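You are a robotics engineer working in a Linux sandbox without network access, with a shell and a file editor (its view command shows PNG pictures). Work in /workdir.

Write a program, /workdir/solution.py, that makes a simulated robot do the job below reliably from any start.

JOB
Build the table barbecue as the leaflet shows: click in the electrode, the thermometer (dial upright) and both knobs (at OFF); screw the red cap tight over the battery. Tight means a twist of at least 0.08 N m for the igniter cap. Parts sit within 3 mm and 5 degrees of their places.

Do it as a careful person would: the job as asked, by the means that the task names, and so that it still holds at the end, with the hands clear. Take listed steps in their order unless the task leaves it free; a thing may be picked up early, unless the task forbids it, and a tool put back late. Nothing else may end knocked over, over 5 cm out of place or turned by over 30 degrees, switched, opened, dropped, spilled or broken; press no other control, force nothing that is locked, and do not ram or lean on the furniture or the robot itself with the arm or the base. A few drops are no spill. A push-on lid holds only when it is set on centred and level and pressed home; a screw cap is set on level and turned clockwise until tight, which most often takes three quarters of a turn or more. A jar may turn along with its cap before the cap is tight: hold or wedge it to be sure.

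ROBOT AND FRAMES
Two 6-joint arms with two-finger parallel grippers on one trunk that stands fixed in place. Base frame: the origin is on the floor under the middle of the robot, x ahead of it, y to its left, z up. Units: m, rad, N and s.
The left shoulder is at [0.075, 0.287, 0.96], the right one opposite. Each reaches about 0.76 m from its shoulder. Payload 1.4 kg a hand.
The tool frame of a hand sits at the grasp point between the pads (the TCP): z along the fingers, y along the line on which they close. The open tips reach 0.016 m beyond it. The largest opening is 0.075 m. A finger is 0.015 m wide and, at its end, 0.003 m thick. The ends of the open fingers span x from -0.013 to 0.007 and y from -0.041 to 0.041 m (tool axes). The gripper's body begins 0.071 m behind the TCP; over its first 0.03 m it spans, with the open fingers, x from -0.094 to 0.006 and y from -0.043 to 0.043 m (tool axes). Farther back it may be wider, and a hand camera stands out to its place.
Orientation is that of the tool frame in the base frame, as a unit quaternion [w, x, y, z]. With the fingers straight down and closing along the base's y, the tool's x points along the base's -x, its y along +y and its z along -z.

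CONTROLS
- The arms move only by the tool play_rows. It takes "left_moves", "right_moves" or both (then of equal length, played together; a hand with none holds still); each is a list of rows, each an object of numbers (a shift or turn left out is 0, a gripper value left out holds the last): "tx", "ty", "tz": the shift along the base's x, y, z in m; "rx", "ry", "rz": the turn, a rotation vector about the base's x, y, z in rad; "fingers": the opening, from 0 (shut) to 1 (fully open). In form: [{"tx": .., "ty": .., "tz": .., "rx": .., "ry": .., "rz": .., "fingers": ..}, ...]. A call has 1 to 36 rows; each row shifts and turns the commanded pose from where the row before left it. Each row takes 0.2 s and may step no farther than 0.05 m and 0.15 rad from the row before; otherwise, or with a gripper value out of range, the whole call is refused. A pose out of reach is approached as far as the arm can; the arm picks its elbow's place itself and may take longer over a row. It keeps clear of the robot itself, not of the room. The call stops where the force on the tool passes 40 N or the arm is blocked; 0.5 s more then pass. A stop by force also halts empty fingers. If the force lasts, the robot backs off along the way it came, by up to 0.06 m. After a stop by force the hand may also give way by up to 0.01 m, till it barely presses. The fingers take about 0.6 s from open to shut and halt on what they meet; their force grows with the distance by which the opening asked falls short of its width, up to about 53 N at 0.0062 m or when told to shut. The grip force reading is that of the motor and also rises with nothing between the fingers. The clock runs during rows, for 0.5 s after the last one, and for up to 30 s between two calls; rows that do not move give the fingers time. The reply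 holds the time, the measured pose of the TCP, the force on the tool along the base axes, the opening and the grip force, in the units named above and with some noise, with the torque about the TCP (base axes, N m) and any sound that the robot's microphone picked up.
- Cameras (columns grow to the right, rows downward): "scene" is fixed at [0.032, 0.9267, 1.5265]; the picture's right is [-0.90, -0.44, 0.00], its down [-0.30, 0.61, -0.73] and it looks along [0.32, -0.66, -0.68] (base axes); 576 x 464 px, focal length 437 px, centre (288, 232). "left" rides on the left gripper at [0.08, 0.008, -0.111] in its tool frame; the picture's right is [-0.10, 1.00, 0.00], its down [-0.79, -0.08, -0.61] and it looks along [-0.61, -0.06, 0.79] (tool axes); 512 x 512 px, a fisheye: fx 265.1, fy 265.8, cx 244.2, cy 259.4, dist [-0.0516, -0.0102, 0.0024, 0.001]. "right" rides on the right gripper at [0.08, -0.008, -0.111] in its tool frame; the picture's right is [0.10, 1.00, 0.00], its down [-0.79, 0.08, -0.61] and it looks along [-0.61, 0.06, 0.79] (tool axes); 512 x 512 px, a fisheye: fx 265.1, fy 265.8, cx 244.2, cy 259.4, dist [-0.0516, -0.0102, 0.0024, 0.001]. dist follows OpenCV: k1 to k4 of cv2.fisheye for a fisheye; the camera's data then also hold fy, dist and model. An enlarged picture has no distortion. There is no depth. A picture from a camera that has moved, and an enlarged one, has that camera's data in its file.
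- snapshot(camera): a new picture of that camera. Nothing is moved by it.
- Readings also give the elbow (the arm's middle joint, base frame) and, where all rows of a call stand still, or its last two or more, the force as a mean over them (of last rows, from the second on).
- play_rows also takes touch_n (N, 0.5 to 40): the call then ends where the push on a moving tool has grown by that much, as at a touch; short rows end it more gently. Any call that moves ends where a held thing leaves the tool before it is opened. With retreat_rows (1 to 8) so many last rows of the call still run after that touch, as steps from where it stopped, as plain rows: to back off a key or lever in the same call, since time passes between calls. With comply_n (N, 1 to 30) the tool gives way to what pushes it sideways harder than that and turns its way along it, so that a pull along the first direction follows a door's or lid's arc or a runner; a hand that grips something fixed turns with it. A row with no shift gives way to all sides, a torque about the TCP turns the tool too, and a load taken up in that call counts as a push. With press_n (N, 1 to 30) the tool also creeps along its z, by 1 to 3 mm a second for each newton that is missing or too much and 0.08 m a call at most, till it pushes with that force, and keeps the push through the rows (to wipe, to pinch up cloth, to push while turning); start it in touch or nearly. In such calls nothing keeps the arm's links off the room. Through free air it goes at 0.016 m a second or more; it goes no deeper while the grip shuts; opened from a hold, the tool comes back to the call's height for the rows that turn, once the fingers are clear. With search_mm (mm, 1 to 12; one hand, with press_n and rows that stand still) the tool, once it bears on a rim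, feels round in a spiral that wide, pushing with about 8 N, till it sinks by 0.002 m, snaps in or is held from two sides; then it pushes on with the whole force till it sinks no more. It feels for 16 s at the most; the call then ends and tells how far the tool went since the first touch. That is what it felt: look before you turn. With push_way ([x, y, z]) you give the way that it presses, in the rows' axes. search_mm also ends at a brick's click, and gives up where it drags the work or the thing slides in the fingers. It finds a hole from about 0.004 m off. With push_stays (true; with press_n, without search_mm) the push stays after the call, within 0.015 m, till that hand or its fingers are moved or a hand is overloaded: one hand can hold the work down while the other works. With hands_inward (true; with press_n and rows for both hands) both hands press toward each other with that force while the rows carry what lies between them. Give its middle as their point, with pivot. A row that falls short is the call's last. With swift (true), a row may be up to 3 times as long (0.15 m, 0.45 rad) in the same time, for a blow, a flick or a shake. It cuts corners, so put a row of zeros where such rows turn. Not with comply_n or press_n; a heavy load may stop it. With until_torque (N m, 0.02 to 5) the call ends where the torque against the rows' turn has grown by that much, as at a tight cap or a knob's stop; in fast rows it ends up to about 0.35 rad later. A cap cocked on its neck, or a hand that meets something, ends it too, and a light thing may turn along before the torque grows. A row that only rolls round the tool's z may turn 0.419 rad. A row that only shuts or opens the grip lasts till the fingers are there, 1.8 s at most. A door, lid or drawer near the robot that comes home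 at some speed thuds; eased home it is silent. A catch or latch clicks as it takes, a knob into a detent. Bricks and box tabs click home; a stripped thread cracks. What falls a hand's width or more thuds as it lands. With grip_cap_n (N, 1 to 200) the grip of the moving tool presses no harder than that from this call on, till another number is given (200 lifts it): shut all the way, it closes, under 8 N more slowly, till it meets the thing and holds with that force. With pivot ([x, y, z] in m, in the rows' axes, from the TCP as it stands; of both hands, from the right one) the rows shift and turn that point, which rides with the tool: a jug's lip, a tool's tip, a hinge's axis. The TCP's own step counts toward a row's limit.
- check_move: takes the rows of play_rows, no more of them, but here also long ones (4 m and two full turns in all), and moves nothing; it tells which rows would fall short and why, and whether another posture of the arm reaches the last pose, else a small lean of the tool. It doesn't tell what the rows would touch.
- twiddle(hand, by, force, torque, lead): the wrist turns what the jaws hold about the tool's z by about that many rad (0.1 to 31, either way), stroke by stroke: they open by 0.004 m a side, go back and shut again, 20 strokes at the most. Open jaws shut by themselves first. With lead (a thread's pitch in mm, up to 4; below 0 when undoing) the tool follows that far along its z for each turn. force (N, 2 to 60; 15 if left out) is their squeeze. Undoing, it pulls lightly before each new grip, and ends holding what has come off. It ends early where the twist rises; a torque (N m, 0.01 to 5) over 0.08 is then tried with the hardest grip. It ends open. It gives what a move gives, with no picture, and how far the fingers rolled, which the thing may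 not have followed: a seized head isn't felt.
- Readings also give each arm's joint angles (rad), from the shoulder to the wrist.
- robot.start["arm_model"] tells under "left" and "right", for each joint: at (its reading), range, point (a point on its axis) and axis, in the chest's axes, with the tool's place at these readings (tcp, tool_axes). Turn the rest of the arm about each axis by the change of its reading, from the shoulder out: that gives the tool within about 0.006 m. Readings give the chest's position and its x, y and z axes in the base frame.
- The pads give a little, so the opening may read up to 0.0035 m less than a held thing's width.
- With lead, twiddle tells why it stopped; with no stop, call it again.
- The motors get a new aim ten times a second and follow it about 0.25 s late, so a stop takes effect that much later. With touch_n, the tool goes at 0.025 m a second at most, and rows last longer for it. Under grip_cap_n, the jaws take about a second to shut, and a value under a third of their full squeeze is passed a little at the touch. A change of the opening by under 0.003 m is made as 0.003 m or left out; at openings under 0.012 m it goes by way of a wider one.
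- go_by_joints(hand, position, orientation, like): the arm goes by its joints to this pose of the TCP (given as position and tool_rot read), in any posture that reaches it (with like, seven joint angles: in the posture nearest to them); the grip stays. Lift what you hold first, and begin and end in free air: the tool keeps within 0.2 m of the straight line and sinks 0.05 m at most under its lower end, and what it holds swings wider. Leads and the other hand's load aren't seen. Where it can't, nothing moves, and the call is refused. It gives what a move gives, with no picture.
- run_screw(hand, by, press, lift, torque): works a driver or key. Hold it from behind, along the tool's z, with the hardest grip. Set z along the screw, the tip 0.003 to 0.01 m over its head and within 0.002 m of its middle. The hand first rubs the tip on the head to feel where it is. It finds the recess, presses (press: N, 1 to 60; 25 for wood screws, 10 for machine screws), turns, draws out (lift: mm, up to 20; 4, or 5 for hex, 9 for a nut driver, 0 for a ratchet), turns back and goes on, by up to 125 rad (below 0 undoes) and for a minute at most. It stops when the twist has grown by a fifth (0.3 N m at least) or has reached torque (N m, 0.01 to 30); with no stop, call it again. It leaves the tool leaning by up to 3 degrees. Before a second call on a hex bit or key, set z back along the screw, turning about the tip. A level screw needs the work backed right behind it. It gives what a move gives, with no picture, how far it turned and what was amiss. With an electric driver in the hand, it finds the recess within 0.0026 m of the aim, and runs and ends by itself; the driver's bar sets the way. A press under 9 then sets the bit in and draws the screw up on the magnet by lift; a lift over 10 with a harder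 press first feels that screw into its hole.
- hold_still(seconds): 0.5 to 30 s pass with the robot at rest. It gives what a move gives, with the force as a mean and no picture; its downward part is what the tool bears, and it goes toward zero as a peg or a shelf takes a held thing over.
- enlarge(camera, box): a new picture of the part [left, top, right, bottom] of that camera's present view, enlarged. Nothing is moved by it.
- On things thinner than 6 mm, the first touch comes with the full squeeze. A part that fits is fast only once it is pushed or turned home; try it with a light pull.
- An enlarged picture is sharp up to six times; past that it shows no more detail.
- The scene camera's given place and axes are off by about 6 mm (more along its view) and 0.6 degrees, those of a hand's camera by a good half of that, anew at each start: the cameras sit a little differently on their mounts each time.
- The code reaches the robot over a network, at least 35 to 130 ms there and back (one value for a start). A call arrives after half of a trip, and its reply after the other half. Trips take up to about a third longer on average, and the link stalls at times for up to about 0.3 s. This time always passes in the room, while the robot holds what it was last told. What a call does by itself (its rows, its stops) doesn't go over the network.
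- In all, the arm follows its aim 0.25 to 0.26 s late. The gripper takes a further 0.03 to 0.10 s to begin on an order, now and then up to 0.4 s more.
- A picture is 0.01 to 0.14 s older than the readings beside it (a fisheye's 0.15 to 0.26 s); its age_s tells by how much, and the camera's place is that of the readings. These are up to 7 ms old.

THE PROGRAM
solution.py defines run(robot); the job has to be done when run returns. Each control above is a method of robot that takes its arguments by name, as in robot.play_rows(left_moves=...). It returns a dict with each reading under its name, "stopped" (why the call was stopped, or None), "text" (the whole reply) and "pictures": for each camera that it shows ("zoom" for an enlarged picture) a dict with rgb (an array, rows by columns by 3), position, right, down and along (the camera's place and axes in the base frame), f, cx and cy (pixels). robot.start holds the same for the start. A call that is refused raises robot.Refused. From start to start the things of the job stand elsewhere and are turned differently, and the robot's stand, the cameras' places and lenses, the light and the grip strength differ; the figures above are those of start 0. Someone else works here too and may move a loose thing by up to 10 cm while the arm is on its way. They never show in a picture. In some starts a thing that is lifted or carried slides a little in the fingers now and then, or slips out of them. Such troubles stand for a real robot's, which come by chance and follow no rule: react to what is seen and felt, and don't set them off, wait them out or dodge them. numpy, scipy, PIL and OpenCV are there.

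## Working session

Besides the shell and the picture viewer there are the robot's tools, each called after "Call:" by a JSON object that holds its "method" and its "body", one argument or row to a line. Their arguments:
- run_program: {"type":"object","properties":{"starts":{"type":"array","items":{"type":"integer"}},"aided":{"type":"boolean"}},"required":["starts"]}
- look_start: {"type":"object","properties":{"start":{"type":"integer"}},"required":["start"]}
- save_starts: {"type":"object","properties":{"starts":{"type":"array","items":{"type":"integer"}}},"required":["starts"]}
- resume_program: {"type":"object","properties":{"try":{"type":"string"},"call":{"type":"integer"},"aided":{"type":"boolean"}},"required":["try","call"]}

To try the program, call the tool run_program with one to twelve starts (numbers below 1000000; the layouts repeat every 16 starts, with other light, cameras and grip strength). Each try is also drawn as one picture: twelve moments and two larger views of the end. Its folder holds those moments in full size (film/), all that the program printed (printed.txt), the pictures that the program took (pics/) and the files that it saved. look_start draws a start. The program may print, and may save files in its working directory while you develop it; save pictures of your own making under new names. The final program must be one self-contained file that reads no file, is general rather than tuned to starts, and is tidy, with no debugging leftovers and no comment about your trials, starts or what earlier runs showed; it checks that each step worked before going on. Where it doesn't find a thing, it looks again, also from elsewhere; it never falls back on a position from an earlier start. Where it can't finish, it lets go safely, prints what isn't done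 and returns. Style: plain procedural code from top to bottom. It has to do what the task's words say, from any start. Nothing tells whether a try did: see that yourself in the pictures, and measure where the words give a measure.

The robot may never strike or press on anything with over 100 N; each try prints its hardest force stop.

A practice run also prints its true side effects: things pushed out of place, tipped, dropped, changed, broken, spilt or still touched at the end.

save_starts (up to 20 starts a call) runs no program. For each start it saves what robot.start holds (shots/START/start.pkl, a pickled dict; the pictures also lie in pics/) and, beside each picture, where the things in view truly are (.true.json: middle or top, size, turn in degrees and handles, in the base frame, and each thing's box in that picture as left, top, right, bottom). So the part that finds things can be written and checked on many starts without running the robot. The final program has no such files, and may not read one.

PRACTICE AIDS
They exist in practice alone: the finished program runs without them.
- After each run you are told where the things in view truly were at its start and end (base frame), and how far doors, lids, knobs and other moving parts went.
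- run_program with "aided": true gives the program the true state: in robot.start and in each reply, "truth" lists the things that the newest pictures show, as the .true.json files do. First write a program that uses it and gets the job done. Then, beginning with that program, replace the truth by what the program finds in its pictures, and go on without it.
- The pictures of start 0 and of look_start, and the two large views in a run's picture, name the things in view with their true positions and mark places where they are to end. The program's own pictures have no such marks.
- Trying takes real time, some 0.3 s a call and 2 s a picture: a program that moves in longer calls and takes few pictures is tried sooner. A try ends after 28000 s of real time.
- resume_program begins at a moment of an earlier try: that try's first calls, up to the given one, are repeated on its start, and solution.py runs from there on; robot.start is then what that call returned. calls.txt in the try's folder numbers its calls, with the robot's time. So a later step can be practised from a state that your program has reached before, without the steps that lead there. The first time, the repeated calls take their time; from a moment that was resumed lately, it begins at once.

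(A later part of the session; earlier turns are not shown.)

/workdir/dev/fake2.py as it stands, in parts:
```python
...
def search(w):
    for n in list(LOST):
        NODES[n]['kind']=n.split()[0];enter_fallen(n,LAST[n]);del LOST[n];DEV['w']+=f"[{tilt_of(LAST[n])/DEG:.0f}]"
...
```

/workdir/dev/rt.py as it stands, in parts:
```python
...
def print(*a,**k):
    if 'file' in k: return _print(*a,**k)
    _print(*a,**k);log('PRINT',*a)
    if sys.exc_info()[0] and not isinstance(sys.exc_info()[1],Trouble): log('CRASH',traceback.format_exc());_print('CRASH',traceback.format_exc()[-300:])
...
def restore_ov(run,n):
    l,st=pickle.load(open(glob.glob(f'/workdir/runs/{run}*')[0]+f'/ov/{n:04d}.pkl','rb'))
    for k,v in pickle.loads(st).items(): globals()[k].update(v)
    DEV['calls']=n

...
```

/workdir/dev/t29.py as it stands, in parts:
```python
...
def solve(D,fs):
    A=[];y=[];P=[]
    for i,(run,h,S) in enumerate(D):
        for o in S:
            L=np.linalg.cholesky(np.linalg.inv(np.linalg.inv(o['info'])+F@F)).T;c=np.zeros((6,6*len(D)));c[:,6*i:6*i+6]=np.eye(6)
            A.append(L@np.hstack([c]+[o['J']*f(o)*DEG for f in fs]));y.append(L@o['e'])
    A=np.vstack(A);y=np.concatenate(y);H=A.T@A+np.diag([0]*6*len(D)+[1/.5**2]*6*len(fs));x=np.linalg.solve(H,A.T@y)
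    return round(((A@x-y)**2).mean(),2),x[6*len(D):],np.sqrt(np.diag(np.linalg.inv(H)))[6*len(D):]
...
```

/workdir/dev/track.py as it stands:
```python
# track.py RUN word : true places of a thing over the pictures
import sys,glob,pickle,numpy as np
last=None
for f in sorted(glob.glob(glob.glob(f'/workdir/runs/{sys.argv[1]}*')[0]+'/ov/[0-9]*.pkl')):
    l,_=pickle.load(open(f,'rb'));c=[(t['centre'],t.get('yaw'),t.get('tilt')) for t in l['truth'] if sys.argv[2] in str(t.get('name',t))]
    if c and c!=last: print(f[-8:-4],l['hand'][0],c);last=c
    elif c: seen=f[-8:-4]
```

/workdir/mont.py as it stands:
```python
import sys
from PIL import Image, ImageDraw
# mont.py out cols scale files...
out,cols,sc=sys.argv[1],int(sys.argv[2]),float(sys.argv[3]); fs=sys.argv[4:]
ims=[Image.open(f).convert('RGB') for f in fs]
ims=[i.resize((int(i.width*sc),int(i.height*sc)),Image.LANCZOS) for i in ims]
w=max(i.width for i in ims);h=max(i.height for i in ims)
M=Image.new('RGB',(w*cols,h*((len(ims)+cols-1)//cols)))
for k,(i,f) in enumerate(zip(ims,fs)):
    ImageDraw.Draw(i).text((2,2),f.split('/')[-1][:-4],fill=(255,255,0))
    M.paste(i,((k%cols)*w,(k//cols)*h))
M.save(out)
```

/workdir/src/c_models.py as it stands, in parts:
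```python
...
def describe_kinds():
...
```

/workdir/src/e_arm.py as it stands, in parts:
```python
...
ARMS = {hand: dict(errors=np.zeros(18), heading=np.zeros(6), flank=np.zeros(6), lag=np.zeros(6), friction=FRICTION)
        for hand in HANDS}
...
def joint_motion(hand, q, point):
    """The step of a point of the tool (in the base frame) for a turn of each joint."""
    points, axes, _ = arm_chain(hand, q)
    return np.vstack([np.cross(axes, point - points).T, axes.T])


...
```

```bash
cd /workdir && cat > dev/t71.py <<'E'
import pickle,sys,numpy as np
np.set_printoptions(precision=2,suppress=True,linewidth=170)
rec=pickle.load(open(f'/workdir/runs/{sys.argv[1]}/rec.pkl','rb'));h=sys.argv[4]
exec(open('/workdir/dev/rt.py').read())
describe_kinds();restore_ov(sys.argv[1],int(sys.argv[5]));last=None
np.set_printoptions(precision=2)
for c,n,k,r in rec:
    if int(sys.argv[2])<=c<=int(sys.argv[3]) and n=='play_rows':
        rows=k.get(h+'_moves',[]);s=np.array([[x.get(a,0) for a in('tx','ty','tz','rx','ry','rz')] for x in rows]).sum(0)
        q=np.delete(r[h+'_joint angles'],2);w,x,y,z=r[h+'_tool_rot']
        p=np.array(r[h+'_position']);J=joint_motion(h,q,p)
        if last is not None: print(c,'cmd',np.linalg.solve(J,s)/DEG,'did',(q-last[0])/DEG,(p-last[1])/MM)
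        last=q,p
print(q/DEG,ARMS[h]['friction']/DEG)
E
python dev/t71.py 050_start65 365 380 left 370; cat src/e_arm.py | sed -n 1,30p; grep -n "def note_readings" -A32 src/f_world.py
```

```text
367 cmd [ 0.02  2.77  3.21 -6.15 -0.06  1.07] did [ 0.    2.69  3.21 -6.13 -0.06  0.11] [  1.1  -0.8 -29.1]
369 cmd [-0.25 -0.01  0.09 -0.   -0.   -0.01] did [-0.17  0.    0.52 -0.46  0.    0.  ] [-0.3  1.9 -1.3]
371 cmd [-0.01  0.4  -0.57  0.01 -0.   -0.  ] did [ 0.    0.34 -0.52  0.    0.    0.11] [ 2.3 -0.2  0.4]
372 cmd [ 0.    0.41 -0.13 -0.01  0.   -0.  ] did [-0.11  0.29  0.   -0.11  0.    0.  ] [-0.2  0.1 -2.5]
373 cmd [ 0.    0.24  0.42 -0.03 -0.    0.  ] did [ 0.11  0.17  0.17 -0.69  0.   -0.11] [ 1.  -0.6 -1.1]
374 cmd [-0.    0.41 -0.41  0.   -0.   -0.  ] did [ 0.    0.34  0.   -0.34  0.    0.  ] [ 1.1  0.1 -1.1]
375 cmd [-0.02  0.11  0.62 -0.04 -0.    0.  ] did [ 0.17  0.29 -0.06 -0.06  0.17  0.11] [-0.4 -1.9 -2.6]
376 cmd [-0.1   0.4  -0.58  0.01 -0.   -0.  ] did [-0.11  0.46 -0.4   0.   -0.11  0.  ] [ 1.9  1.  -0.8]
377 cmd [-0.1   0.2   0.72 -0.66 -0.   -0.  ] did [-0.06  0.11  0.29 -0.52  0.    0.  ] [-0.5  0.7 -1.9]
378 cmd [-0.07  0.3   0.13 -0.35 -0.   -0.  ] did [-0.11  0.4   0.17 -0.52  0.    0.  ] [ 0.5  0.4 -3.8]
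379 cmd [-0.01  0.22  0.34 -0.64 -0.   -0.  ] did [ 0.    0.23  0.4  -0.69 -0.06  0.  ] [ 0.   0.7 -2.4]
380 cmd [-0.    0.31  0.13 -0.37 -0.    0.  ] did [ 0.    0.17  0.4  -0.8   0.    0.  ] [ 0.2 -0.1 -1.9]
[  6.3   28.19 106.28   6.7   92.42   3.61] [0.11 0.36 0.22 0.5  0.42 0.47]
# ---------------------------------------------------------------- the arms

HANDS = ("left", "right")
FRICTION = np.array([0.11, 0.27, 0.08, 0.5, 0.42, 0.45]) * DEG
ARMS = {hand: dict(errors=np.zeros(18), heading=np.zeros(6), flank=np.zeros(6), lag=np.zeros(6), friction=FRICTION)
        for hand in HANDS}
ZEROS, SAG, SLOP, FOOT = slice(0, 6), slice(6, 9), slice(9, 15), slice(15, 18)
SIDE = {"left": -1.0, "right": 1.0}
JOINT_LOW = np.array([-2.583, -1.536, 0.035, -1.536, 0.035, -2.059])
JOINT_HIGH = np.array([3.019, 2.059, 3.054, 1.536, 3.107, 2.059])
SHOULDER, UPPER_ARM, FOREARM, WRIST = 0.02, 0.264, np.array([-0.06, 0, 0.245]), 0.074
WRIST_TO_TCP = np.array([0.044, 0, 0.1663])
FOREARM_OUTLINE = [(-112, 35), (-112, 18), (-75, -8), (-40, -35), (0, -40), (-25, 90), (-30, 180), (-22, 245), (-60, 282),
                   (-102, 262), (-104, 215), (-92, 175), (-92, 110), (-100, 60), (-112, 35)]
FOREARM_DOTS = MM * np.array([(x, y, z) for a, b in itertools.pairwise(np.array(FOREARM_OUTLINE))
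                              for x, z in np.linspace(a, b, 1 + int(norm(a - b) / 22), False) for y in (-35, 0, 35)])


def other(hand):
    return HANDS[hand == "left"]


def arm_base(hand):
    return np.array([0.06, -0.3 * SIDE[hand], 0.96]) + ARMS[hand]["errors"][FOOT]


def arm_chain(hand, q):
    """A point on each joint's axis, the axes and the tool's pose."""
    s = SIDE[hand]
    R1 = rot_z(s * q[0])
63:def note_readings(reply):
64-    for hand in HANDS:
65-        w, x, y, z = reply[hand + "_tool_rot"]
66-        ARMS[hand].update(read=pose(Rotation.from_quat([x, y, z, w]).as_matrix(), reply[hand + "_position"]),
67-                          encoders=np.delete(reply[hand + "_joint angles"], 2), gap=reply[hand + "_finger_gap"],
68-                          force=np.array(reply.get(hand + "_mean force", reply[hand + "_force"])),
69-                          torque=np.array(reply[hand + "_wrist_torque"]), squeeze=reply[hand + "_gripper_force"])
70-        note_pose(hand, ARMS[hand]["read"])
71-
72-
73-def joint_errors(hand, q):
74-    """True less read joint angles at this posture, and their dependence on the arm's places in the filter."""
75-    points, axes, T = arm_chain(hand, q)
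76-    weights = np.array([points[2], points[3], carry(T, [-0.04, 0, -0.13])])
77-    levers = np.cross(weights[None] - points[1:4, None], -UP) @ axes[1]
78-    sag = (levers * np.triu(np.ones((3, 3)))) @ [12, 10, 10] - [5, 4, 0]
79-    share = np.hstack([np.eye(6), np.eye(6)[:, 1:4] * sag, np.eye(6), np.zeros((6, 3))])
80-    return share @ ARMS[hand]["errors"] + ARMS[hand]["lag"], share
81-
82-
83-def true_joints(hand):
84-    return ARMS[hand]["q"] + joint_errors(hand, ARMS[hand]["q"])[0]
85-
86-
87-def lever(offset):
88-    """Carries a step over to a point that lies this far off."""
89-    L = np.eye(6)
90-    L[:3, 3:] = -skew(offset)
91-    return L
92-
93-
94-def both(R):
95-    return np.kron(np.eye(2), R)
```

```bash
cd /workdir && cat > dev/t72.py <<'E'
import re,glob,sys,numpy as np,collections
S=collections.defaultdict(list)
for f in sorted(glob.glob('runs/0[45][06-9]*/log.txt')):
    if f<'runs/046': continue
    L=open(f).read().split('\n');kind=None;ats=[]
    for i,l in enumerate(L):
        m=re.search(r'FEED_IN (\w+)',l)
        if m: kind=m[1]
        if re.search('MAKE_FAST|RECOVER',l): kind=None
        m=re.search(r' > .* at \[(.*?)\]',l)
        if m: ats.append(np.array(m[1].split(),float))
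        if ' home_in ' in l or ' see ' in l: ats=[] if ' see ' in l or ' home_in ' in l else ats
        if kind and ' lower ' in l and len(ats):
            a=np.array(ats);lat=np.hypot(a[:,0],a[:,1]);nxt=next((x for x in L[i:i+8] if 'SEAT' in x),'');ok=any('MAKE_FAST' in x for x in L[i:i+8])
            S[kind].append((lat.max(),ok,f[5:16],l.split()[0],a[lat.argmax(),2],a[-1,2]))
for k,v in S.items():
    print(k,len(v),'ok',np.sort([x[0] for x in v if x[1]])[::-1][:9].round(1),'notok',np.sort([x[0] for x in v if not x[1]])[::-1].round(1))
    print('    ',[(x[2],x[3],round(x[0],1),x[1],float(x[4])) for x in v if x[0]>3])
E
python dev/t72.py | sed 's/np.float64//g'
```

```text
electrode 14 ok [2.  1.7 1.6 1.6 1.5 1.4 1.3 1.3 1.3] notok [3.4]
     [('050_start67', '180', (3.4), False, 13.8)]
cup 14 ok [3.2 2.8 2.6 2.4 2.3 2.3 2.  1.7 1.6] notok []
     [('050_start66', '257', (3.2), True, 12.0)]
burner 63 ok [3.8 2.1 2.1 2.  2.  1.9 1.8 1.8 1.8] notok [3.8 3.6 3.5 3.3 3.2 3.  2.8 2.8 2.8 2.7 2.6 2.5 2.4 2.3 2.2 2.1 2.1 1.9
 1.8 1.8 1.7 1.7 1.7 1.6 1.5 1.4 1.4 1.2 1.2 1.2 1.1 1.  0.9 0.9 0.9 0.7]
     [('046_start52', '275', (3.5), False, 8.1), ('049_start57', '367', (3.2), False, 16.6), ('049_start63', '289', (3.8), True, 19.2), ('050_start64', '373', (3.8), False, 4.6), ('050_start66', '339', (3.0), False, 3.9), ('050_start67', '482', (3.3), False, 2.5), ('050_start67', '570', (3.6), False, 6.4)]
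tent 51 ok [8.  5.1 3.7 3.6 3.5 2.5 2.5 2.4 2.4] notok [5.6 4.4 3.5 3.2 2.8 2.7 2.1 2.  2.  1.9 1.9 1.6 1.5 1.4 1.2 1.1 1. ]
     [('046_start53', '397', (4.4), False, 30.0), ('046_start53', '424', (3.6), True, 17.6), ('046_start53', '474', (3.5), True, 13.9), ('046_start53', '580', (5.6), False, 29.0), ('049_start57', '421', (5.1), True, 5.6), ('049_start63', '498', (3.2), False, 25.3), ('050_start65', '387', (8.0), True, 5.7), ('050_start66', '1007', (3.7), True, 34.4), ('050_start67', '827', (3.5), False, 14.0)]
grate 43 ok [2.8 2.6 2.6 2.4 2.3 2.1 2.1 2.  1.9] notok [3.  2.9 2.8 2.6 2.5 2.1 1.9 1.9 1.6 1.5 1.4 1.4 1.4 1.3 1.3 1.  0.9 0.7
 0.6]
     [('049_start61', '731', (3.0), False, 21.0)]
knob 27 ok [3.1 2.6 2.4 2.4 2.4 2.2 2.2 2.1 1.6] notok [7.2 2.8 1. ]
     [('046_start52', '1014', (3.1), True, 5.4), ('050_start66', '1262', (7.2), False, 38.2)]
battery 17 ok [2.9 1.9 1.9 1.7 1.6 1.6 1.5 1.5 1.4] notok [3.5 2.3 2.2 1.8 0.8]
     [('050_start64', '890', (3.5), False, 39.5)]
cap 12 ok [2.2 2.1 2.1 2.  1.7 1.7 1.5 1.5 1.4] notok []
     []
hood 12 ok [5.4 4.  3.6 3.6 3.6 2.7 2.7 2.6 2.4] notok []
     [('048_start58', '1053', (3.6), True, 4.1), ('048_start59', '1083', (3.6), True, 5.6), ('049_start57', '1192', (5.4), True, 3.1), ('049_start62', '1037', (4.0), True, 5.4), ('050_start64', '1270', (3.6), True, 4.9)]
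thermometer 15 ok [3.  2.8 2.4 2.3 2.3 2.  1.9 1.7 1.6] notok [2.5]
     [('049_start62', '1083', (3.0), True, 30.2)]
```

```bash
cd /workdir && W=160 ./lg 050_start65 566 592 | grep -v "home_in\|friction\|stand now"; python mont.py v/a.png 3 0.75 runs/050_start65/ov/0570.png runs/050_start65/ov/0580.png runs/050_start65/ov/0582.png runs/050_start65/ov/0584.png runs/050_start65/ov/0543.png runs/050_start65/ov/0545.png
```

```text
 566 895 fallen tent 2 m 0.54 r 1.13 pool 1 at [265. 112.8 753.5] tilt 155 true [([0.605, 0.061, 0.751], 0), ([0.548, 0.253, 0.823], 0), ([0.255, -0.212, 0.011]
 566 895 PUSH_ASIDE tent 3
 566 895 TRAVEL left [588. 102. 796.] tilt 22
 569 912 see firebox 569 W True 0.64 369 0.0 -0.4 0.5 |-0.1 -0.1 0.1
 570 912 see firebox 570 W True 0.63 367 -0.1 -0.1 0.3 |-0.0 -0.0 0.0
 571 912 LOSE tent 3
 571 912 TROUBLE push_aside it is not where it was
 571 912 PRINT tent: it is not where it was
 571 912 RECOVER tent
 571 912 BACK_OFF left
 577 921 SEARCH ['firebox', 'tent 1', 'tent 2', 'tent 3']
 577 921 TRAVEL left [545. 79. 935.] tilt 29
 579 925 see firebox 579 W True 0.64 360 0.8 -0.2 0.7 |-0.1 -0.1 0.1
 579 925 see stand 579 W True 0.90 93 0.1 -0.5 -0.3 |0.0 0.0 -0.1
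 579 925 cand tent 2 579 W m 1.07 s 0.69 c 0.96 b 0.26 v 1.00 err 5 0
 580 925 cand tent 2 580 Z m 1.07 s 0.73 c 0.86 b 0.13 v 1.00 err 2 0
 580 925 cand tent 3 579 W m 0.31 s 0.17 c 0.55 b -0.26 v 1.00 err 193 8
 580 925 cand tent 3 579 W m 0.33 s 0.19 c 0.53 b -0.23 v 1.00 err 178 9
 580 925 cand tent 3 579 W m 0.37 s 0.26 c 0.45 b -0.22 v 1.00 err 189 9
 580 925 TRUE tent [255. -212. -740.] tilt 0
 580 925 TRAVEL left [495. 44. 935.] tilt 29
 582 930 see firebox 582 W True 0.67 554 0.1 -0.8 -0.2 |-0.1 -0.0 0.1
 582 930 see tent 2 582 W True 0.78 167 -0.3 -0.3 -0.2 |0.0 0.0 -0.1
 582 930 see electrode 582 W True 0.79 58 3.6 2.2 -0.1 |0.0 -0.0 -4.4
 582 930 see stand 582 W True 0.76 120 -0.1 0.3 -0.3 |-0.1 0.0 0.1
 582 930 cand tent 3 582 W m 0.29 s 0.16 c 0.69 b -0.47 v 1.00 err 228 12
 582 930 cand tent 3 582 W m 0.29 s 0.23 c 0.25 b -0.16 v 1.00 err 184 81
 582 930 cand tent 3 582 W m 0.30 s 0.26 c 0.17 b -0.08 v 0.90 err 177 82
 582 930 TRUE tent [255. -212. -740.] tilt 0
 582 930 TRAVEL left [589. 147. 957.] tilt 34
 584 935 see firebox 584 W True 0.68 354 1.9 0.2 0.5 |0.0 -0.3 -0.0
 584 935 see stand 584 W True 0.84 57 -0.1 -0.5 -0.7 |-0.0 0.1 -0.1
 584 935 cand tent 3 584 W m 0.47 s 0.34 c 0.40 b -0.12 v 0.99 err 181 9
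 584 935 cand tent 3 584 W m 0.35 s 0.23 c 0.41 b -0.14 v 0.87 err 185 9
 584 935 cand tent 3 584 W m 0.21 s 0.15 c 0.32 b -0.24 v 0.87 err 200 48
 584 935 TRUE tent [255. -212. -740.] tilt 0
 584 935 FIND_FALLEN tent 3
 584 935 TRAVEL left [568. 69. 904.] tilt 29
 586 939 see firebox 586 W True 0.73 286 1.4 0.3 1.2 |0.0 -0.2 -0.0
 586 939 see tent 2 586 W True 0.66 219 -0.6 -0.2 -0.1 |0.0 0.0 -0.1
 586 939 see stand 586 W True 0.89 83 0.1 -0.3 0.2 |0.0 -0.0 -0.0
 586 939 TRAVEL left [581. 149. 907.] tilt 23
 588 950 see firebox 588 W True 0.69 521 -1.6 -0.6 -0.8 |-0.0 0.2 -0.0
 588 950 see stand 588 W True 0.77 97 -0.0 -0.5 -0.5 |0.0 0.1 -0.1
 589 950 TRAVEL left [609. 131. 960.] tilt 34
 591 959 see firebox 591 W True 0.68 336 0.6 0.0 0.4 |-0.0 -0.1 0.1
 591 959 see tent 2 591 W True 0.85 131 0.3 -0.1 0.1 |0.0 -0.0 0.1
 591 959 see stand 591 W True 0.90 103 0.2 -0.6 -0.2 |0.0 0.0 -0.1
 592 959 fallen tent 3 m -0.05 r 0.39 pool 1 at [621.8 211.2 865.5] tilt 152 true [([0.605, 0.061, 0.751], 0), ([0.548, 0.253, 0.823], 0), ([0.255, -0.212, 0.01
 592 959 TRAVEL left [502. 239. 956.] tilt 11
```

```bash
cd /workdir && W=190 ./lg 050_start64 495 640 | grep -v "home_in\|friction\|stand now\| > \|cand\| see " | head -70; ls runs/050_start64/ov/fallen*; cat src/i_gone.py
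```

```text
 500 777 lower 4 calls [-0.6 0.6 12.] -> [-1.2 0.9 -0.3] rot [0.5 0.8 0.1]
 504 781 held -2.6 0.2 -1.3 |-0.1 -0.8 0.0
 504 781 SAVE took tent 2 real 557
 504 781 FEED_IN tent 2 roll 0
 504 781 TRAVEL left [502. 126. 917.] tilt 14
 505 784 INJECT tent 2 held at [343.8 -23. 875.4]
 507 789 LOSE tent 2
 507 789 TROUBLE travel it slipped out
 507 789 TROUBLE feed_in it slipped out
 507 789 PRINT tent: it slipped out
 507 789 RECOVER tent
 507 789 BACK_OFF left
 509 791 SEARCH ['firebox']
 509 791 FIND_FALLEN tent 2
 509 791 TRAVEL left [387. -25. 908.] tilt 6
 512 793 TRAVEL left [379. 39. 919.] tilt 0
 515 808 TRAVEL left [344. -111. 923.] tilt 17
 518 824 fallen tent 2 m 0.69 r 1.08 pool 18 at [357.8 -20.9 782.8] tilt 90 true [([0.5, 0.009, 0.751], 0), ([0.512, 0.203, 0.823], 0), ([0.345, -0.025, 0.751], 0)]
 518 824 PLAN_FETCH tent 2
 518 824 TRAVEL left [346. -23. 969.] tilt 11
 520 851 PRINT tent: there is no way to hold it
 520 851 RECOVER tent
 520 851 BACK_OFF left
 521 853 TRAVEL left [504. 184. 909.] tilt 6
 523 856 CHECK_LAYER tent
 524 856 PLAN_FETCH tent 2
 524 856 TRAVEL left [359. -43. 930.] tilt 6
 526 860 PRINT tent: there is no way to hold it
 526 860 RECOVER tent
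 526 860 BACK_OFF left
 527 862 TRAVEL left [513. 212. 909.] tilt 6
 529 866 CHECK_LAYER tent
 530 866 PLAN_FETCH tent 2
 530 866 TRAVEL left [352. -44. 930.] tilt 6
 532 873 PRINT tent: there is no way to hold it
 532 873 RECOVER tent
 532 873 BACK_OFF left
 533 875 TRAVEL left [482. 185. 947.] tilt 6
 535 878 CHECK_LAYER tent
 536 878 PLAN_FETCH tent 2
 536 878 TRAVEL left [354. -45. 930.] tilt 6
 538 882 PRINT tent: there is no way to hold it
 538 882 RECOVER tent
 538 882 BACK_OFF left
 539 884 TRAVEL left [511. 239. 905.] tilt 0
 541 890 CHECK_LAYER tent
 542 890 PLAN_FETCH tent 2
 542 890 TRAVEL left [348. -27. 969.] tilt 11
 545 896 PRINT tent: there is no way to hold it
 545 896 RECOVER tent
 545 896 BACK_OFF left
 546 898 TRAVEL left [466. 173. 945.] tilt 0
 548 902 CHECK_LAYER tent
 549 902 SKIPPED tent
 549 902 PLAN_FETCH tent 2
 549 902 TRAVEL left [346. -28. 970.] tilt 11
 551 907 PRINT tent: there is no way to hold it
 551 907 RECOVER tent
 551 907 BACK_OFF left
 552 909 TRAVEL left [488. 244. 944.] tilt 0
 554 915 CHECK_LAYER tent
 555 915 SKIPPED tent
 555 915 TAKE grate 1 left cost 0.0
 555 915 TRAVEL left [357. 606. 789.] tilt 10
 564 929 lower 3 calls [0.6 0.1 12.2] -> [-1.3 -1.8 -1.] rot [-0.1 0.2 -0.]
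 568 933 held -1.9 0.0 -0.8 |-0.2 0.1 0.1
 568 933 SAVE took grate 1 real 718
 568 933 FEED_IN grate 1 roll 0
 568 933 TRAVEL left [511. 269. 918.] tilt 10
 571 940 SEAT grate 1 believed 1.3 -0.6 63.2 |-0.1 1.0 -0.2 true [0.8 -1.8 63.5] tilt 0 yaw -180
runs/050_start64/ov/fallen1345.pkl
runs/050_start64/ov/fallen1345.png
runs/050_start64/ov/fallen518.pkl
runs/050_start64/ov/fallen518.png
runs/050_start64/ov/fallen970.pkl
runs/050_start64/ov/fallen970.png
runs/050_start64/ov/fallen984.pkl
runs/050_start64/ov/fallen984.png
# ---------------------------------------------------------------- finding what has fallen or was moved

ASIDES = np.array([(0, 0, 0), (0, 0.09, 0), (0, -0.09, 0), (-0.08, 0, 0), (0.05, 0.05, 0)])
BETWEEN_VIEWS = doubt(1, 1, 0.4, 0.4)
TIPPED = {"cup": (90, 180), "burner": (97, -97), "tent": (153.6,), "knob": (100, 180), "cap": (90, 180)}


def fallen_guesses(name, lens, area):
    """Likely poses of a thing that lies any way up over these points of the table, on it or on top of other things."""
    kind_name, news, places = name.split()[0], unexplained(lens), []
    bodies = [(kind_of(thing)["shell"], where(thing)) for thing in things()]
    for height in (0, 0.03, 0.065, 0.1, 0.16):
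        borne = clearance(area[:, None] + (height - 0.01) * UP, bodies, 1) < size_of(kind_name) / 3
        level = (area + height * UP)[borne | (height == 0)]
        if len(level):
            places += likely_poses(kind_name, lens, level, np.arange(0, 360, 10) * DEG, news)
    return [T for _, group in sorted(places, key=lambda place: -place[0])[:4] for T in group]


def sharpest(name, T, view):
    """Of the pictures from one place, the last that shows the whole thing, or else the first."""
    points = carry(T, kind_of(name)["mesh"]["points"])
    return next((lens for lens in view[::-1] if in_picture(lens, project(lens, carry(inverse(lens["outlook"][0]), points))).all()),
                view[0])


def resting_like(name, T):
    """The poses at rest on the table, right way up or not, of a thing that is seen about this pose."""
    facts, kind_name, poses = kind_of(name), NODES[name]["kind"], []
    length = np.cross(UP, T[:3, 2]) if is_round(kind_name) else T[:3, 1]
    for tilt in [tilt_of(rest) for rest in facts["rests"]] + list(np.radians(TIPPED.get(kind_name, ()))):
        for half in (0, np.pi)[:1 + (kind_name in ("burner", "hood") or abs(np.sin(tilt)) > 0.1)]:
            S = spin(np.arctan2(-length[0], length[1]) + half) @ pose(rot_y(tilt))
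            place = carry(inverse(where("table")), middle_of(name, T)) - middle_of(name, S)
            poses.append(where("table") @ shift(*place[:2], -carry(S, facts["mesh"]["points"])[:, 2].min()) @ S)
    return poses


def weigh_fallen(name, T, views, at_rest=False):
    """Fits a thing to pictures from several places in turn; its rank also counts how many edges it explains, and that
    it lies askew only where something props it."""
    ray = np.r_[0.06 * (middle_of(name, T) - views[0][0]["outlook"][0][:3, 3]), 0, 0, 0]
    spread = doubt(4, 0.7, 0.5, 5) if at_rest else doubt(2 + 12 * size_of(NODES[name]["kind"]), 2, 9, 5)
    spread = np.c_[lever(T[:3, 3] - middle_of(name, T)) @ spread, ray * (not at_rest)]
    cov, floor, readings = spread @ spread.T, BETWEEN_VIEWS @ BETWEEN_VIEWS.T, []
    for view in views * 2:
        result = sight(name, sharpest(name, T, view), T, root_of(cov + floor), 2, 0.62)
        if result["count"] > 20:
            gain = cov @ np.linalg.solve(np.eye(6) + result["info"] @ floor, result["info"])
            T, cov = result["T"], np.linalg.solve(np.eye(6) + gain, cov) * 1.5
    for view in views:
        lens = sharpest(name, T, view)
        result = sight(name, lens, T, BETWEEN_VIEWS, 1)
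        colour, _, shown = colour_match(name, lens, result["T"])
        readings.append((result["score"] + 0.4 * colour, np.log(1 + result["count"] / 100), shown + 1e-3))
    merits, edges, shown = np.array(readings).T
    dots = carry(T, np.vstack([kind_of(name)["mesh"]["points"], kind_of(name)["shell"]["dots"]]))
    prop = clearance(dots, [(kind_of(thing)["shell"], where(thing)) for thing in things() if thing != name], 0.1)
    gap = min(prop, dots[:, 2].min() - table_height())
    merit = np.average(merits, weights=shown) - 10 * max(-gap - 0.004, gap - 0.015, 0) - max(0.5 - shown.mean(), 0)
    return dict(T=T, merit=merit, rank=merit + 0.3 * edges.mean() + (0.15 if at_rest else 0.07 * (prop < 4 * MM)))


def enter_fallen(name, T):
    """Enters a thing at the pose found, or at rest on the table if it is all but there."""
    T, facts = inverse(where("table")) @ T, kind_of(name)
    low = carry(T, facts["mesh"]["points"])[:, 2].min()
    rest = min(facts["rests"], key=lambda rest: abs(tilt_of(rest) - tilt_of(T)))
    if low < 5 * MM and abs(tilt_of(rest) - tilt_of(T)) < np.interp(size_of(NODES[name]["kind"]), (0.04, 0.15), (0.15, 0.05)):
        FALLEN.discard(name)
        R = rot(unit(np.cross(UP, T[:3, 2])) * (tilt_of(rest) - tilt_of(T))) @ T[:3, :3]
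        set_node(name, "table", pose(R, (T[0, 3], T[1, 3], rest[2, 3])), doubt(2, 0.3, 0.1, 3), wander=WANDERS.get(name, ON_TABLE))
    else:
        FALLEN.add(name)
        set_node(name, "table", raised(T, max(-low, 0)), doubt(1.5, 1.5, 3, 3), wander=ASKEW)


def find_fallen(name, point):
    """Looks for a thing that may lie any way up near this point, and settles its pose by pictures from three places."""
    kind_name, hand, views, pool = name.split()[0], HANDS[int(point[1] < -0.03)], [], []
    area = table_points()[norm(table_points() - point) < 0.17]
    for aside in ASIDES:
        if len(views) == 3 or len(views) == 2 and not pool:
            break
        try:
            travel(hand, view_of(hand, point + aside, distances=(0.26, 0.22, 0.3, 0.34)))
        except Trouble:
            continue
        lens = look_about(hand)
        note_table_tone(lens, table_points())
        guesses, view = fallen_guesses(name, lens, area), [dict(lens, outlook=outlook(name, lens))]
        set_node(name, "table", np.eye(4), ASKEW, kind=kind_name, seat=None)
        results = sorted((weigh_fallen(name, T, [view]) for T in guesses), key=lambda result: -result["rank"])
        pool += [(result, view) for result in results[:6] if result["merit"] > 0.5]
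        if pool:
            point = middle_of(name, max((result for result, _ in pool), key=lambda result: result["rank"])["T"])
            ball = point + (0.5 * size_of(kind_name) + 0.012) * np.vstack([np.eye(3), -np.eye(3)])
            view.append(dict(picture(hand, ball), outlook=view[0]["outlook"]))
        views.append(view)
        forget(name)
    if pool and len(views) > 1:
        NODES[name]["kind"] = kind_name
        best = max((weigh_fallen(name, result["T"], sorted(views, key=lambda view: view is not own)) for result, own in pool),
                   key=lambda result: result["rank"])
        if middle_of(name, best["T"])[2] < table_height() + 0.04:
            best = max([best] + [weigh_fallen(name, T, views, True) for T in resting_like(name, best["T"])],
                       key=lambda result: result["rank"])
        REPORT_FALLEN(name, best, views, pool)
        enter_fallen(name, best["T"]) if best["merit"] > 0.62 else forget(name)


def search(wanted):
    """Looks for what has gone from its place: about that place first, then, if it is wanted now, all over the table."""
    RIG["surveyed"] = False
    for name in sorted(LOST, key=lambda name: name not in FALLEN):
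        point = LOST[name]
        for turn, nearer in ((0, 0), (0.6, 0.05), (-0.6, -0.05)) * (name not in FALLEN):
            if name in missing():
                scan_from(HANDS[int(point[1] < -0.03)], point - (nearer, 0, 0), turn)
        if name in missing() and name.split()[0] in SEATS:
            find_fallen(name, point)
        del LOST[name]
    survey((0.2,), wanted)
    for _, x, y, _ in VIEWS:
        for name in set(missing()) & set(wanted) - {"firebox"}:
            find_fallen(name, carry(where("stand"), np.array([x, y, 0.03])))
    survey((-0.3, 0.7), wanted)
    RIG["surveyed"] = True
```

View /workdir/runs/050_start64/ov/fallen518.png

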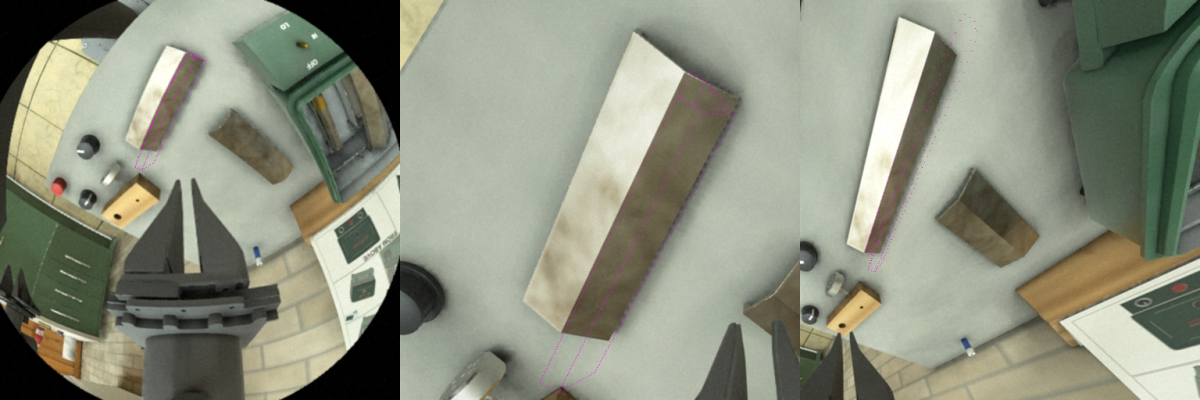

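```bash
cd /workdir && cat dev/t66.py; python dev/t66.py runs/050_start64/ov/fallen518.pkl | head -40; sed -n 80,247p src/c_models.py
```

```text
import sys
exec(open('/workdir/dev/rt.py').read())
describe_kinds()
for f in sys.argv[1:]:
    n,views,pool,st,truth=pickle.load(open(f,'rb'))
    for k,v in pickle.loads(st).items(): globals()[k].update(v)
    k=n.split()[0];t=time.time()
    R=[weigh_fallen(n,r['T'],sorted(views,key=lambda v:v is not views[o])) for r,o in pool];best=max(R,key=lambda r:r['rank']);t1=time.time()-t
    S=[weigh_fallen(n,T,views,True) for T in resting_like(n,best['T'])]
    sh=lambda r:f"{r['rank']:.2f}/{r['merit']:.2f}@{tilt_of(r['T'])/DEG:.0f}"
    print(f[-40:],n,'free',sh(best),'rest',*map(sh,S),f'{t1:.0f} {time.time()-t-t1:.0f}s','true',[(t['centre'],t.get('tilt')) for t in truth if truth_kind(t)==k and norm(np.array(t['centre'])-middle_of(n,best['T']))<.03])
runs/050_start64/ov/fallen518.pkl tent 2 free 1.08/0.74@78 rest 0.86/0.36@1 0.83/0.23@154 0.88/0.29@153 16 2s true [([0.345, -0.025, 0.751], 0)]
    return ([lathe([(5.7, 0), (6.2, 0.6), (6.2, 20.8), (3, 23.9)], "white", sides=20),
             lathe([(1, 23.9), (1, 28.9)], "grey", sides=6)],
            [lathe([(6.4, 0), (6.4, 21), (1, 29)], "white", sides=12)])


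def cup_pieces():
    def bowl(inset, floor, radius, angles):
        return [outline(28 - inset - radius * (1 - np.sin(a)), 49.8 - inset - radius * (1 - np.sin(a)),
                        floor + radius * (1 - np.cos(a)), 7.2 - inset - radius * (1 - np.sin(a))) for a in angles]

    bends = np.radians([0, 22, 45, 67, 90])
    rim = [outline(28 - inset, 49.8 - inset, 22.6, 7.2 - inset) for inset in (0, 0.7)]
    return ([loft(bowl(0, 0, 5, bends) + rim + bowl(0.7, 1, 4, bends[::-1]), "steel")],
            [block(0, 0, 28, 49.8, 0, 22.6, "steel")])


def burner_pieces():
    """The brass end is at -y."""
    rings = [lathe([(9.7, 0), (9.7, 1.7), (inner, 1.7), (inner, 0)], "steel", 0, y, True, 16)
             for inner, y in ((4.6, -57), (3.1, 57))]
    body = tube([(6.1, -48), (8.2, -45.6), (8.9, -44.2), (8.9, -27.3), (8.2, -27.2), (8.2, 45.6), (6.1, 48)],
                ["brown", "brass", "brass", "brass", "brown", "brown"], 13)
    return (rings + [block(0, 0, 9.95, 48.6, 0, 3.5, "brown"), body],
            [block(0, 0, 10, 48.5, 0, 22, "brown"), block(0, 0, 9.7, 66.7, 0, 3, "steel")])


def tent_pieces():
    roof = [(0, 22), (-25, 9.6), (-25, 0), (-22.5, 0), (-22.5, 7), (0, 18.5), (22.5, 7), (22.5, 0), (25, 0), (25, 9.6)]
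    points, faces, paint = prism(roof, -74, 74, "brown")
    ends = np.array([(0, 1, 4, 5), (1, 2, 3, 4), (5, 6, 9, 0), (6, 7, 8, 9)])
    faces = np.vstack([faces[:10], ends[:, ::-1], ends + 10])
    return [(points, faces, paint[:1] * len(faces))], [prism(roof[:3] + roof[-2:], -74, 74, "brown")]


def grate_pieces():
    ends = [block(0, s * 76.3, 62, 3.2, 0, 13, "iron") for s in (-1, 1)]
    bars = [block(x, 0, 2.4, 73.1, 0.8, 12.8, "iron") for x in (-59.7, -48.4, -37, -11.4, 0, 11.4, 37, 48.4, 59.7)]
    top_lit = [PAINT_NUMBER["shade"]] * 5 + [PAINT_NUMBER["iron"]]
    shadows = [block(x, 0, 12, 75, 0.9, 1, "iron") for x in (-48.4, 0, 48.4)]
    groups = [block(x, 0, 13.8, 73.1, 0, 13, "iron") for x in (-48.4, 0, 48.4)]
    return [(points, faces, top_lit) for points, faces, _ in ends + bars] + shadows, ends + groups


def knob_pieces():
    """The white mark points along +y."""
    return ([lathe([(18, 0), (18, 4.5), (14.6, 5.5), (15, 21.9)], "black", sides=32),
             block(0, 7, 1.8, 6.1, 23.6, 23.7, "white")], [lathe([(18, 0), (18, 24)], "black", sides=12)])


def battery_pieces():
    return ([lathe([(7.1, 0), (7.1, 33.6), (7.1, 48.5)], ["blue", "steel"]),
             lathe([(2.75, 48.5), (2.75, 50.2)], "steel", sides=12)], [lathe([(7.3, 0), (7.3, 50)], "blue", sides=12)])


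def cap_pieces():
    return [lathe([(14.7, 1.5), (14.7, 21.3)], "red", sides=32)], [lathe([(15.3, 0), (15.3, 24)], "red", sides=12)]


def hood_pieces():
    """The thermometer's hole is at -y."""
    bends = np.radians([0, 15, 30, 45, 60, 72, 82, 89.9])
    dome = loft([outline(100.4 + 34.1 * np.cos(t) ** 0.8, 54.4 + 34.8 * np.cos(t) ** 0.8, 63.4 * np.sin(t) ** 0.9, 9 + 12 * t)
                 for t in bends], "green")
    grommet = lathe([(12.2, 63.4), (12.2, 67.7), (11.4, 68.8), (5, 68.8), (2.8, 66.5), (2.79, 66.5)],
                    ["green", "steel", "steel", "steel", "black"], 0, -38)
    handle = turned(prism([p[:2] for p in outline(9.9, 7.9, 0, 3.5, 12.4, 98)], -60.3, 60.3, "wood"), rot_z(np.pi / 2))
    posts = [lathe([(7.5, 63.4), (5, 69), (4.7, 90.2)], "steel", s * 48, 12.4, sides=12) for s in (-1, 1)]
    rough = loft([outline(135, 89.5, 0), outline(133, 88, 25), outline(122, 76, 54), outline(108, 62, 64)], "green")
    return [dome, grommet, handle] + posts, [rough, block(0, -38, 12, 12, 63, 69, "steel"), block(0, 12.4, 60.5, 10, 90, 106, "wood")] + posts


def thermometer_pieces():
    """The top of the dial is at +y."""
    arc = [(r * np.cos(a), r * np.sin(a)) for r, way in ((16.15, 1), (13.85, -1)) for a in np.linspace(0.79, 1.49, 4)[::way]]
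    return ([lathe([(0.5, -0.8), (2.55, 3.2), (2.55, 24.25)], "steel", sides=12),
             lathe([(20, 24.25), (20, 34.25), (18.6, 36), (16.9, 36), (16.89, 36)], ["steel"] * 3 + ["black"], sides=32),
             turned(block(7.6, 0, 6.1, 0.6, 36, 36.1, "red"), rot_z(-2.4)),
             lathe([(1.5, 36), (1.5, 36.15)], "white", sides=8),
             loft([[(x, y, z) for x, y in arc] for z in (36, 36.05)], "lime")],
            [lathe([(2.5, 0), (2.5, 24)], "steel", sides=6), lathe([(20.3, 24), (20.3, 36)], "steel", sides=16)])


def pad_middle(pitch, overlap):
    """The point of the pad that lies this far over the lowest point of a finger that is tipped by pitch."""
    x, z = np.meshgrid(np.arange(-14, 7, 0.2), np.arange(-10, 16.1, 0.2))
    levels, back, front = np.array(FINGER)[:, :3].T
    pad = np.stack([x, 0 * x, z], -1)[(x >= np.interp(z, levels, back)) & (x <= np.interp(z, levels, front))]
    heights = pad @ pointing(0, pitch)[2]
    return pad[abs(heights - heights.min() - overlap) < 0.2].mean(0) * MM


def grips(points, yaws, pitches, overlap, width, tilt=0, roll=0, price=0):
    """Ways to hold a thing by these points as it lies tilted by tilt; the fingertips pass the point by overlap."""
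    ways = []
    for pitch in pitches:
        pad = pad_middle(pitch * DEG, overlap)
        for (point, extra), yaw in itertools.product(points, yaws):
            R = rot_y(-tilt * DEG) @ rot_x(roll * DEG) @ pointing(yaw * DEG, pitch * DEG)
            point = np.array(point) * MM
            ways.append((pose(R, point - R @ pad), point, width * MM, price + extra + (pitch / 50) ** 2))
    return ways


def kind(pieces, turns=1, rests=(np.eye(4),)):
    """turns is the order of its symmetry about z; rests are the poses in which it can lie on the table."""
    return dict(mesh=solid(pieces[0]), shell=shell(pieces[1]), turns=turns, rests=rests, echoes=[])


def part(pieces, turns, ways, slack, squeeze, rests=(np.eye(4),)):
    """A thing to be handled: the ways to hold it, how much wider the fingers open, and their force."""
    facts = kind(pieces, turns, rests)
    tools, points, widths, costs = map(np.array, zip(*ways))
    return dict(facts, tools=tools, points=points, widths=widths, costs=costs, slack=slack * MM, squeeze=squeeze,
                shunned=np.zeros((2, len(costs))))


def lying(tilt, height, middle=0):
    return raised(pose(rot_y(tilt * DEG)), height * MM) @ shift(0, 0, -middle * MM)


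def along(reach, height, price, count=5):
    return [((0, y, height), price * (y / reach) ** 2) for y in np.linspace(-reach, reach, count)]


# where a thing can be pinched whichever way up it lies: the points, the axis of the jaws (None: across a round
# thing), the width and how far the fingertips pass the point
PINCHES = {"electrode": [([((0, 0, 12), 0)], None, 12, 4.6)],
           "battery": [([((0, 0, 25), 0)], None, 14, 5.5), ([((0, 0, 25), 2)], 2, 50, 5)],
           "cap": [([((0, 0, 12), 0)], None, 30, 7), ([((0, 0, 12), 1)], 2, 24, 7)],
           "knob": [([((0, 0, 15), 0)], None, 31, 7), ([((0, 0, 12), 1)], 2, 24, 7)],
           "thermometer": [([((0, 0, 30), 0)], None, 40, 4.8)],
           "cup": [(along(34, 13, 0.5), 0, 55, 6), ([((x, y, 11), 0) for x in (-26, 26) for y in (-15, 0, 15)], 2, 22.6, 6)],
           "burner": [(along(22, 4.8, 0.6), 0, 19.8, 3.6), (along(22, 10.6, 0.6), 2, 21.2, 5)],
           "tent": [(along(60, 5, 1.5), 0, 50, 3.5), ([((0, y, 2.5), 1) for y in range(-60, 61, 30)], 0, 50, 2)]}
ROUND = 24
LEANS, AROUND, ALONG, ACROSS = range(-40, 51, 5), range(0, 360, 15), (0, 180), (90, 270)
KINDS = {}


def describe_kinds():
    upright = np.eye(4)
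    dial = [((0, 0, 30), 0)]
    handle = [((x, 12.4, 98), (x / 15) ** 2) for x in (-10, 0, 10)]
    KINDS.update(
        firebox=kind(firebox_pieces()), stand=kind(stand_pieces()), rack=kind(rack_pieces()),
        electrode=part(electrode_pieces(), ROUND, grips([((0, 0, 14), 0)], [0], LEANS, 7, 12)
                       + grips([((0, 0, 12), 0)], ALONG, LEANS, 4.6, 12, 90), 12, 30, (upright, lying(90, 6, 12))),
        cup=part(cup_pieces(), 2, grips(along(24, 16, 0.5), [90], LEANS, 8, 55)
                 + grips([((0, 48.5, 16), 0)], ALONG, LEANS, 6, 1, price=2), 14, 6),
        burner=part(burner_pieces(), 1, grips(along(22, 4.8, 0.6), ACROSS, LEANS, 3.6, 19.8), 14, 30),
        tent=part(tent_pieces(), 2, grips(along(68, 6, 4.1, 11), [90], LEANS, 4.8, 50), 14, 25),
        grate=part(grate_pieces(), 2, grips(along(10, 8, 1) + [((x, 0, 8), 3) for x in (-48.4, 48.4)], [90], LEANS, 6.5, 27.6),
                   15, 50),
        knob=part(knob_pieces(), 1, grips([((0, 0, 16), 0)], AROUND, range(-40, 41, 10), 7, 30), 14, 50),
        battery=part(battery_pieces(), ROUND, grips([((0, 0, 44), 0)], [0], range(-40, 66, 5), 5.5, 14)
                     + grips([((0, 0, 30), 0)], ALONG, LEANS, 5.5, 14, 90), 16, 25, (upright, lying(90, 7, 25))),
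        cap=part(cap_pieces(), ROUND, grips([((0, 0, 16), 0)], [0], LEANS, 8, 30), 14, 20),
        hood=part(hood_pieces(), 1, grips(handle, ALONG, range(-60, 61, 5), 12, 19.6)
                  + grips(handle, ALONG, LEANS, 12, 23, roll=40, price=2), 20, 50),
        thermometer=part(thermometer_pieces(), ROUND, grips(dial, [0], range(-60, 76, 5), 6, 40)
                         + grips(dial, ALONG, range(-25, 16, 5), 7, 40, 90, price=1)
                         + grips(dial, [0], LEANS, 4.8, 40, 180), 14, 30,
                         (lying(52, 0.9), lying(90, 20, 30), lying(180, 36))))
    KINDS["grate"]["echoes"] = [shift(s * x, s * y, 0) for x, y in MM * np.array([(48.4, 0), (11.4, 0), (4.8, 0), (0, 6.4)])
                                for s in (1, -1)]
    KINDS["tent"]["echoes"] = [shift(0, y * MM, 0) for y in (-18, -9, 9, 18)]
```

```bash
cd /workdir && W=200 ./lg 050_start67 208 470 | grep -v "home_in\|friction\|stand now\| > \|cand\| see \|TRAVEL" | head -70; ls runs/050_start67/ov/fallen*.png;  python dev/track.py 050_start67 firebox | head; python dev/track.py 050_start66 firebox | head; python dev/track.py 050_start67 cup | head -20
```

```text
 211 359 SEAT electrode believed 0.3 -0.0 -0.0 |-0.1 0.0 -60.0 true [-0.5 0.4 1.2] tilt 0 yaw 53
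 211 359 SAVE put electrode real 310
 211 359 TAKE cup left cost 0.4
 226 377 lower 4 calls [-0.4 0.4 11.6] -> [-1.3 -0.2 -0.7] rot [0.7 1.7 0.1]
 230 382 held -1.2 0.3 -0.9 |-1.1 -0.9 0.3
 230 382 SAVE took cup real 320
 230 382 FEED_IN cup roll 0
 231 384 INJECT cup held at [342.6 72.8 884.7]
 233 392 LOSE cup
 233 392 TROUBLE travel it slipped out
 233 392 TROUBLE feed_in it slipped out
 233 392 PRINT cup: it slipped out
 233 392 RECOVER cup
 233 392 BACK_OFF left
 234 394 SEARCH ['firebox', 'cup']
 234 394 FIND_FALLEN cup
 243 421 fallen cup m 0.34 r 0.66 pool 10 at [676.5 222. 918.1] tilt 140 true [([0.586, 0.156, 0.806], 147)]
 269 483 FIND_FALLEN cup
 279 516 fallen cup m 0.20 r 0.40 pool 6 at [613.7 202.2 913.4] tilt 145 true [([0.586, 0.156, 0.806], 147)]
 279 516 FIND_FALLEN cup
 288 555 fallen cup m 0.44 r 0.61 pool 5 at [679.9 100.6 954.2] tilt 88 true [([0.586, 0.156, 0.806], 147)]
 288 555 FIND_FALLEN cup
 297 589 fallen cup m 0.10 r 0.36 pool 2 at [564.4 86.9 929.9] tilt 32 true [([0.586, 0.156, 0.806], 147)]
 297 589 FIND_FALLEN cup
 306 622 fallen cup m 0.54 r 0.76 pool 6 at [281.4 413.1 791.5] tilt 97 true [([0.586, 0.156, 0.806], 147)]
 306 622 FIND_FALLEN cup
 315 658 fallen cup m -0.18 r 0.18 pool 1 at [728.7 377.4 934.3] tilt 107 true [([0.586, 0.156, 0.806], 147)]
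 315 658 FIND_FALLEN cup
 324 692 fallen cup m 0.77 r 1.22 pool 6 at [586. 156.3 802.9] tilt 41 true [([0.586, 0.156, 0.806], 147)]
 324 692 PLAN_FETCH cup
 324 692 TAKE cup left cost 3.3
 338 729 lower 4 calls [-6.9 -0.4 9.6] -> [-5.2 -2.9 9.2] rot [-0.3 -0.1 -0.2]
 338 729 TROUBLE take the hand does not get down to it
 338 729 PRINT cup: the hand does not get down to it
 338 729 RECOVER cup
 338 729 BACK_OFF left
 344 739 PLAN_FETCH cup
 346 743 TAKE cup left cost 3.9
 355 756 lower 3 calls [0.5 0.8 10.8] -> [-0.5 0.3 -0.5] rot [0.4 0.5 0.2]
 359 763 held -2.2 0.4 -2.8 |-0.2 3.2 -0.5
 359 763 SAVE took cup real 735
 359 763 SET_DOWN cup table [340. 105. -0.]
 371 782 lower 7 calls [-0.1 -0.2 14.9] -> [0.1 -0. 5.6] rot [0.1 0.1 -0.3]
 371 782 LET_GO cup
 376 787 SAVE down cup real 749
 376 787 TAKE cup left cost 1.2
 386 798 lower 3 calls [0.6 -0.7 12.5] -> [-1.4 1.4 0.] rot [0.4 0.8 -0.]
 390 803 held -2.1 0.4 0.3 |-0.3 -1.5 0.5
 390 803 SAVE took cup real 759
 390 803 FEED_IN cup roll 0
 393 812 SEAT cup believed -1.3 -1.7 128.8 |-0.1 0.0 -0.2 true [-1.5 -0.6 129.5] tilt 179 yaw -180
 395 814 SEAT cup believed -1.0 1.4 102.6 |0.3 0.3 0.1 true [-0.4 2.4 104.5] tilt 179 yaw -180
 397 818 SEAT cup believed 0.6 0.6 13.2 |0.2 -0.2 0.1 true [0.6 1.4 15.5] tilt 179 yaw -180
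 399 820 SEAT cup believed 0.3 0.3 11.3 |0.2 -0.3 0.0 true [0.6 1.4 13.5] tilt 179 yaw -180
 407 830 lower 8 calls [0.3 -0.3 15.3] -> [-0.3 -0.8 2.1] rot [-0.4 0.4 0.2]
 408 830 SEAT cup believed 1.2 -0.6 -2.2 |-0.5 -0.5 0.2 true [-0.4 0.4 0.5] tilt 180 yaw -90
 408 830 MAKE_FAST cup
 408 830 LET_GO cup
 411 837 CHECK_SEATED cup
 411 837 CHECK_LAYER cup
 413 837 SEAT cup believed -0.2 -0.7 -0.4 |0.3 -0.7 -0.0 true [-0.4 0.4 0.5] tilt 180 yaw -90
 413 837 SAVE put cup real 784
 416 848 TAKE burner 1 right cost 4.3
 429 864 lower 3 calls [-0.2 -0.9 10.1] -> [-1.6 -0.6 -0.8] rot [-0.4 0.7 -0.3]
 433 868 held 0.7 0.4 -0.8 |-0.3 -0.1 -0.0
 433 868 SAVE took burner 1 real 803
 433 868 SET_DOWN burner 1 table [365. -70. -0.]
 443 883 lower 5 calls [0.8 0.6 14.4] -> [1.2 0.8 10.9] rot [0.1 0.4 -0.1]
 443 883 LET_GO burner 1
 448 888 SAVE down burner 1 real 815
runs/050_start67/ov/fallen132.png
runs/050_start67/ov/fallen243.png
runs/050_start67/ov/fallen279.png
runs/050_start67/ov/fallen288.png
runs/050_start67/ov/fallen297.png
runs/050_start67/ov/fallen306.png
runs/050_start67/ov/fallen315.png
runs/050_start67/ov/fallen324.png
runs/050_start67/ov/fallen654.png
runs/050_start67/ov/fallen894.png
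0007 l [([0.529, 0.202, 0.799], -89.0, 0)]
0774 r [([0.522, 0.225, 0.799], -94.0, 0)]
0010 l [([0.506, 0.25, 0.799], -89.0, 0)]
1303 r [([0.52, 0.267, 0.799], -91.0, 0)]
0007 l [([0.343, 0.078, 0.751], 11.0, 0)]
0230 l [([0.342, 0.077, 0.78], 11.0, 0)]
0236 l [([0.586, 0.156, 0.806], 91.0, 147)]
0331 l [([0.587, 0.156, 0.806], 92.0, 147)]
0344 l [([0.587, 0.158, 0.806], 90.0, 147)]
0359 l [([0.589, 0.158, 0.912], 90.0, 147)]
0363 l [([0.341, 0.109, 0.784], 0.0, 179)]
0375 l [([0.342, 0.11, 0.751], -1.0, 180)]
0390 l [([0.341, 0.109, 0.782], 0.0, 180)]
0393 l [([0.56, 0.204, 0.911], 91.0, 179)]
0395 l [([0.563, 0.203, 0.886], 91.0, 179)]
0397 l [([0.562, 0.202, 0.796], 91.0, 179)]
0399 l [([0.562, 0.202, 0.794], 91.0, 179)]
0408 l [([0.561, 0.203, 0.781], 91.0, 180)]
0774 r [([0.554, 0.222, 0.781], 87.0, 180)]
```

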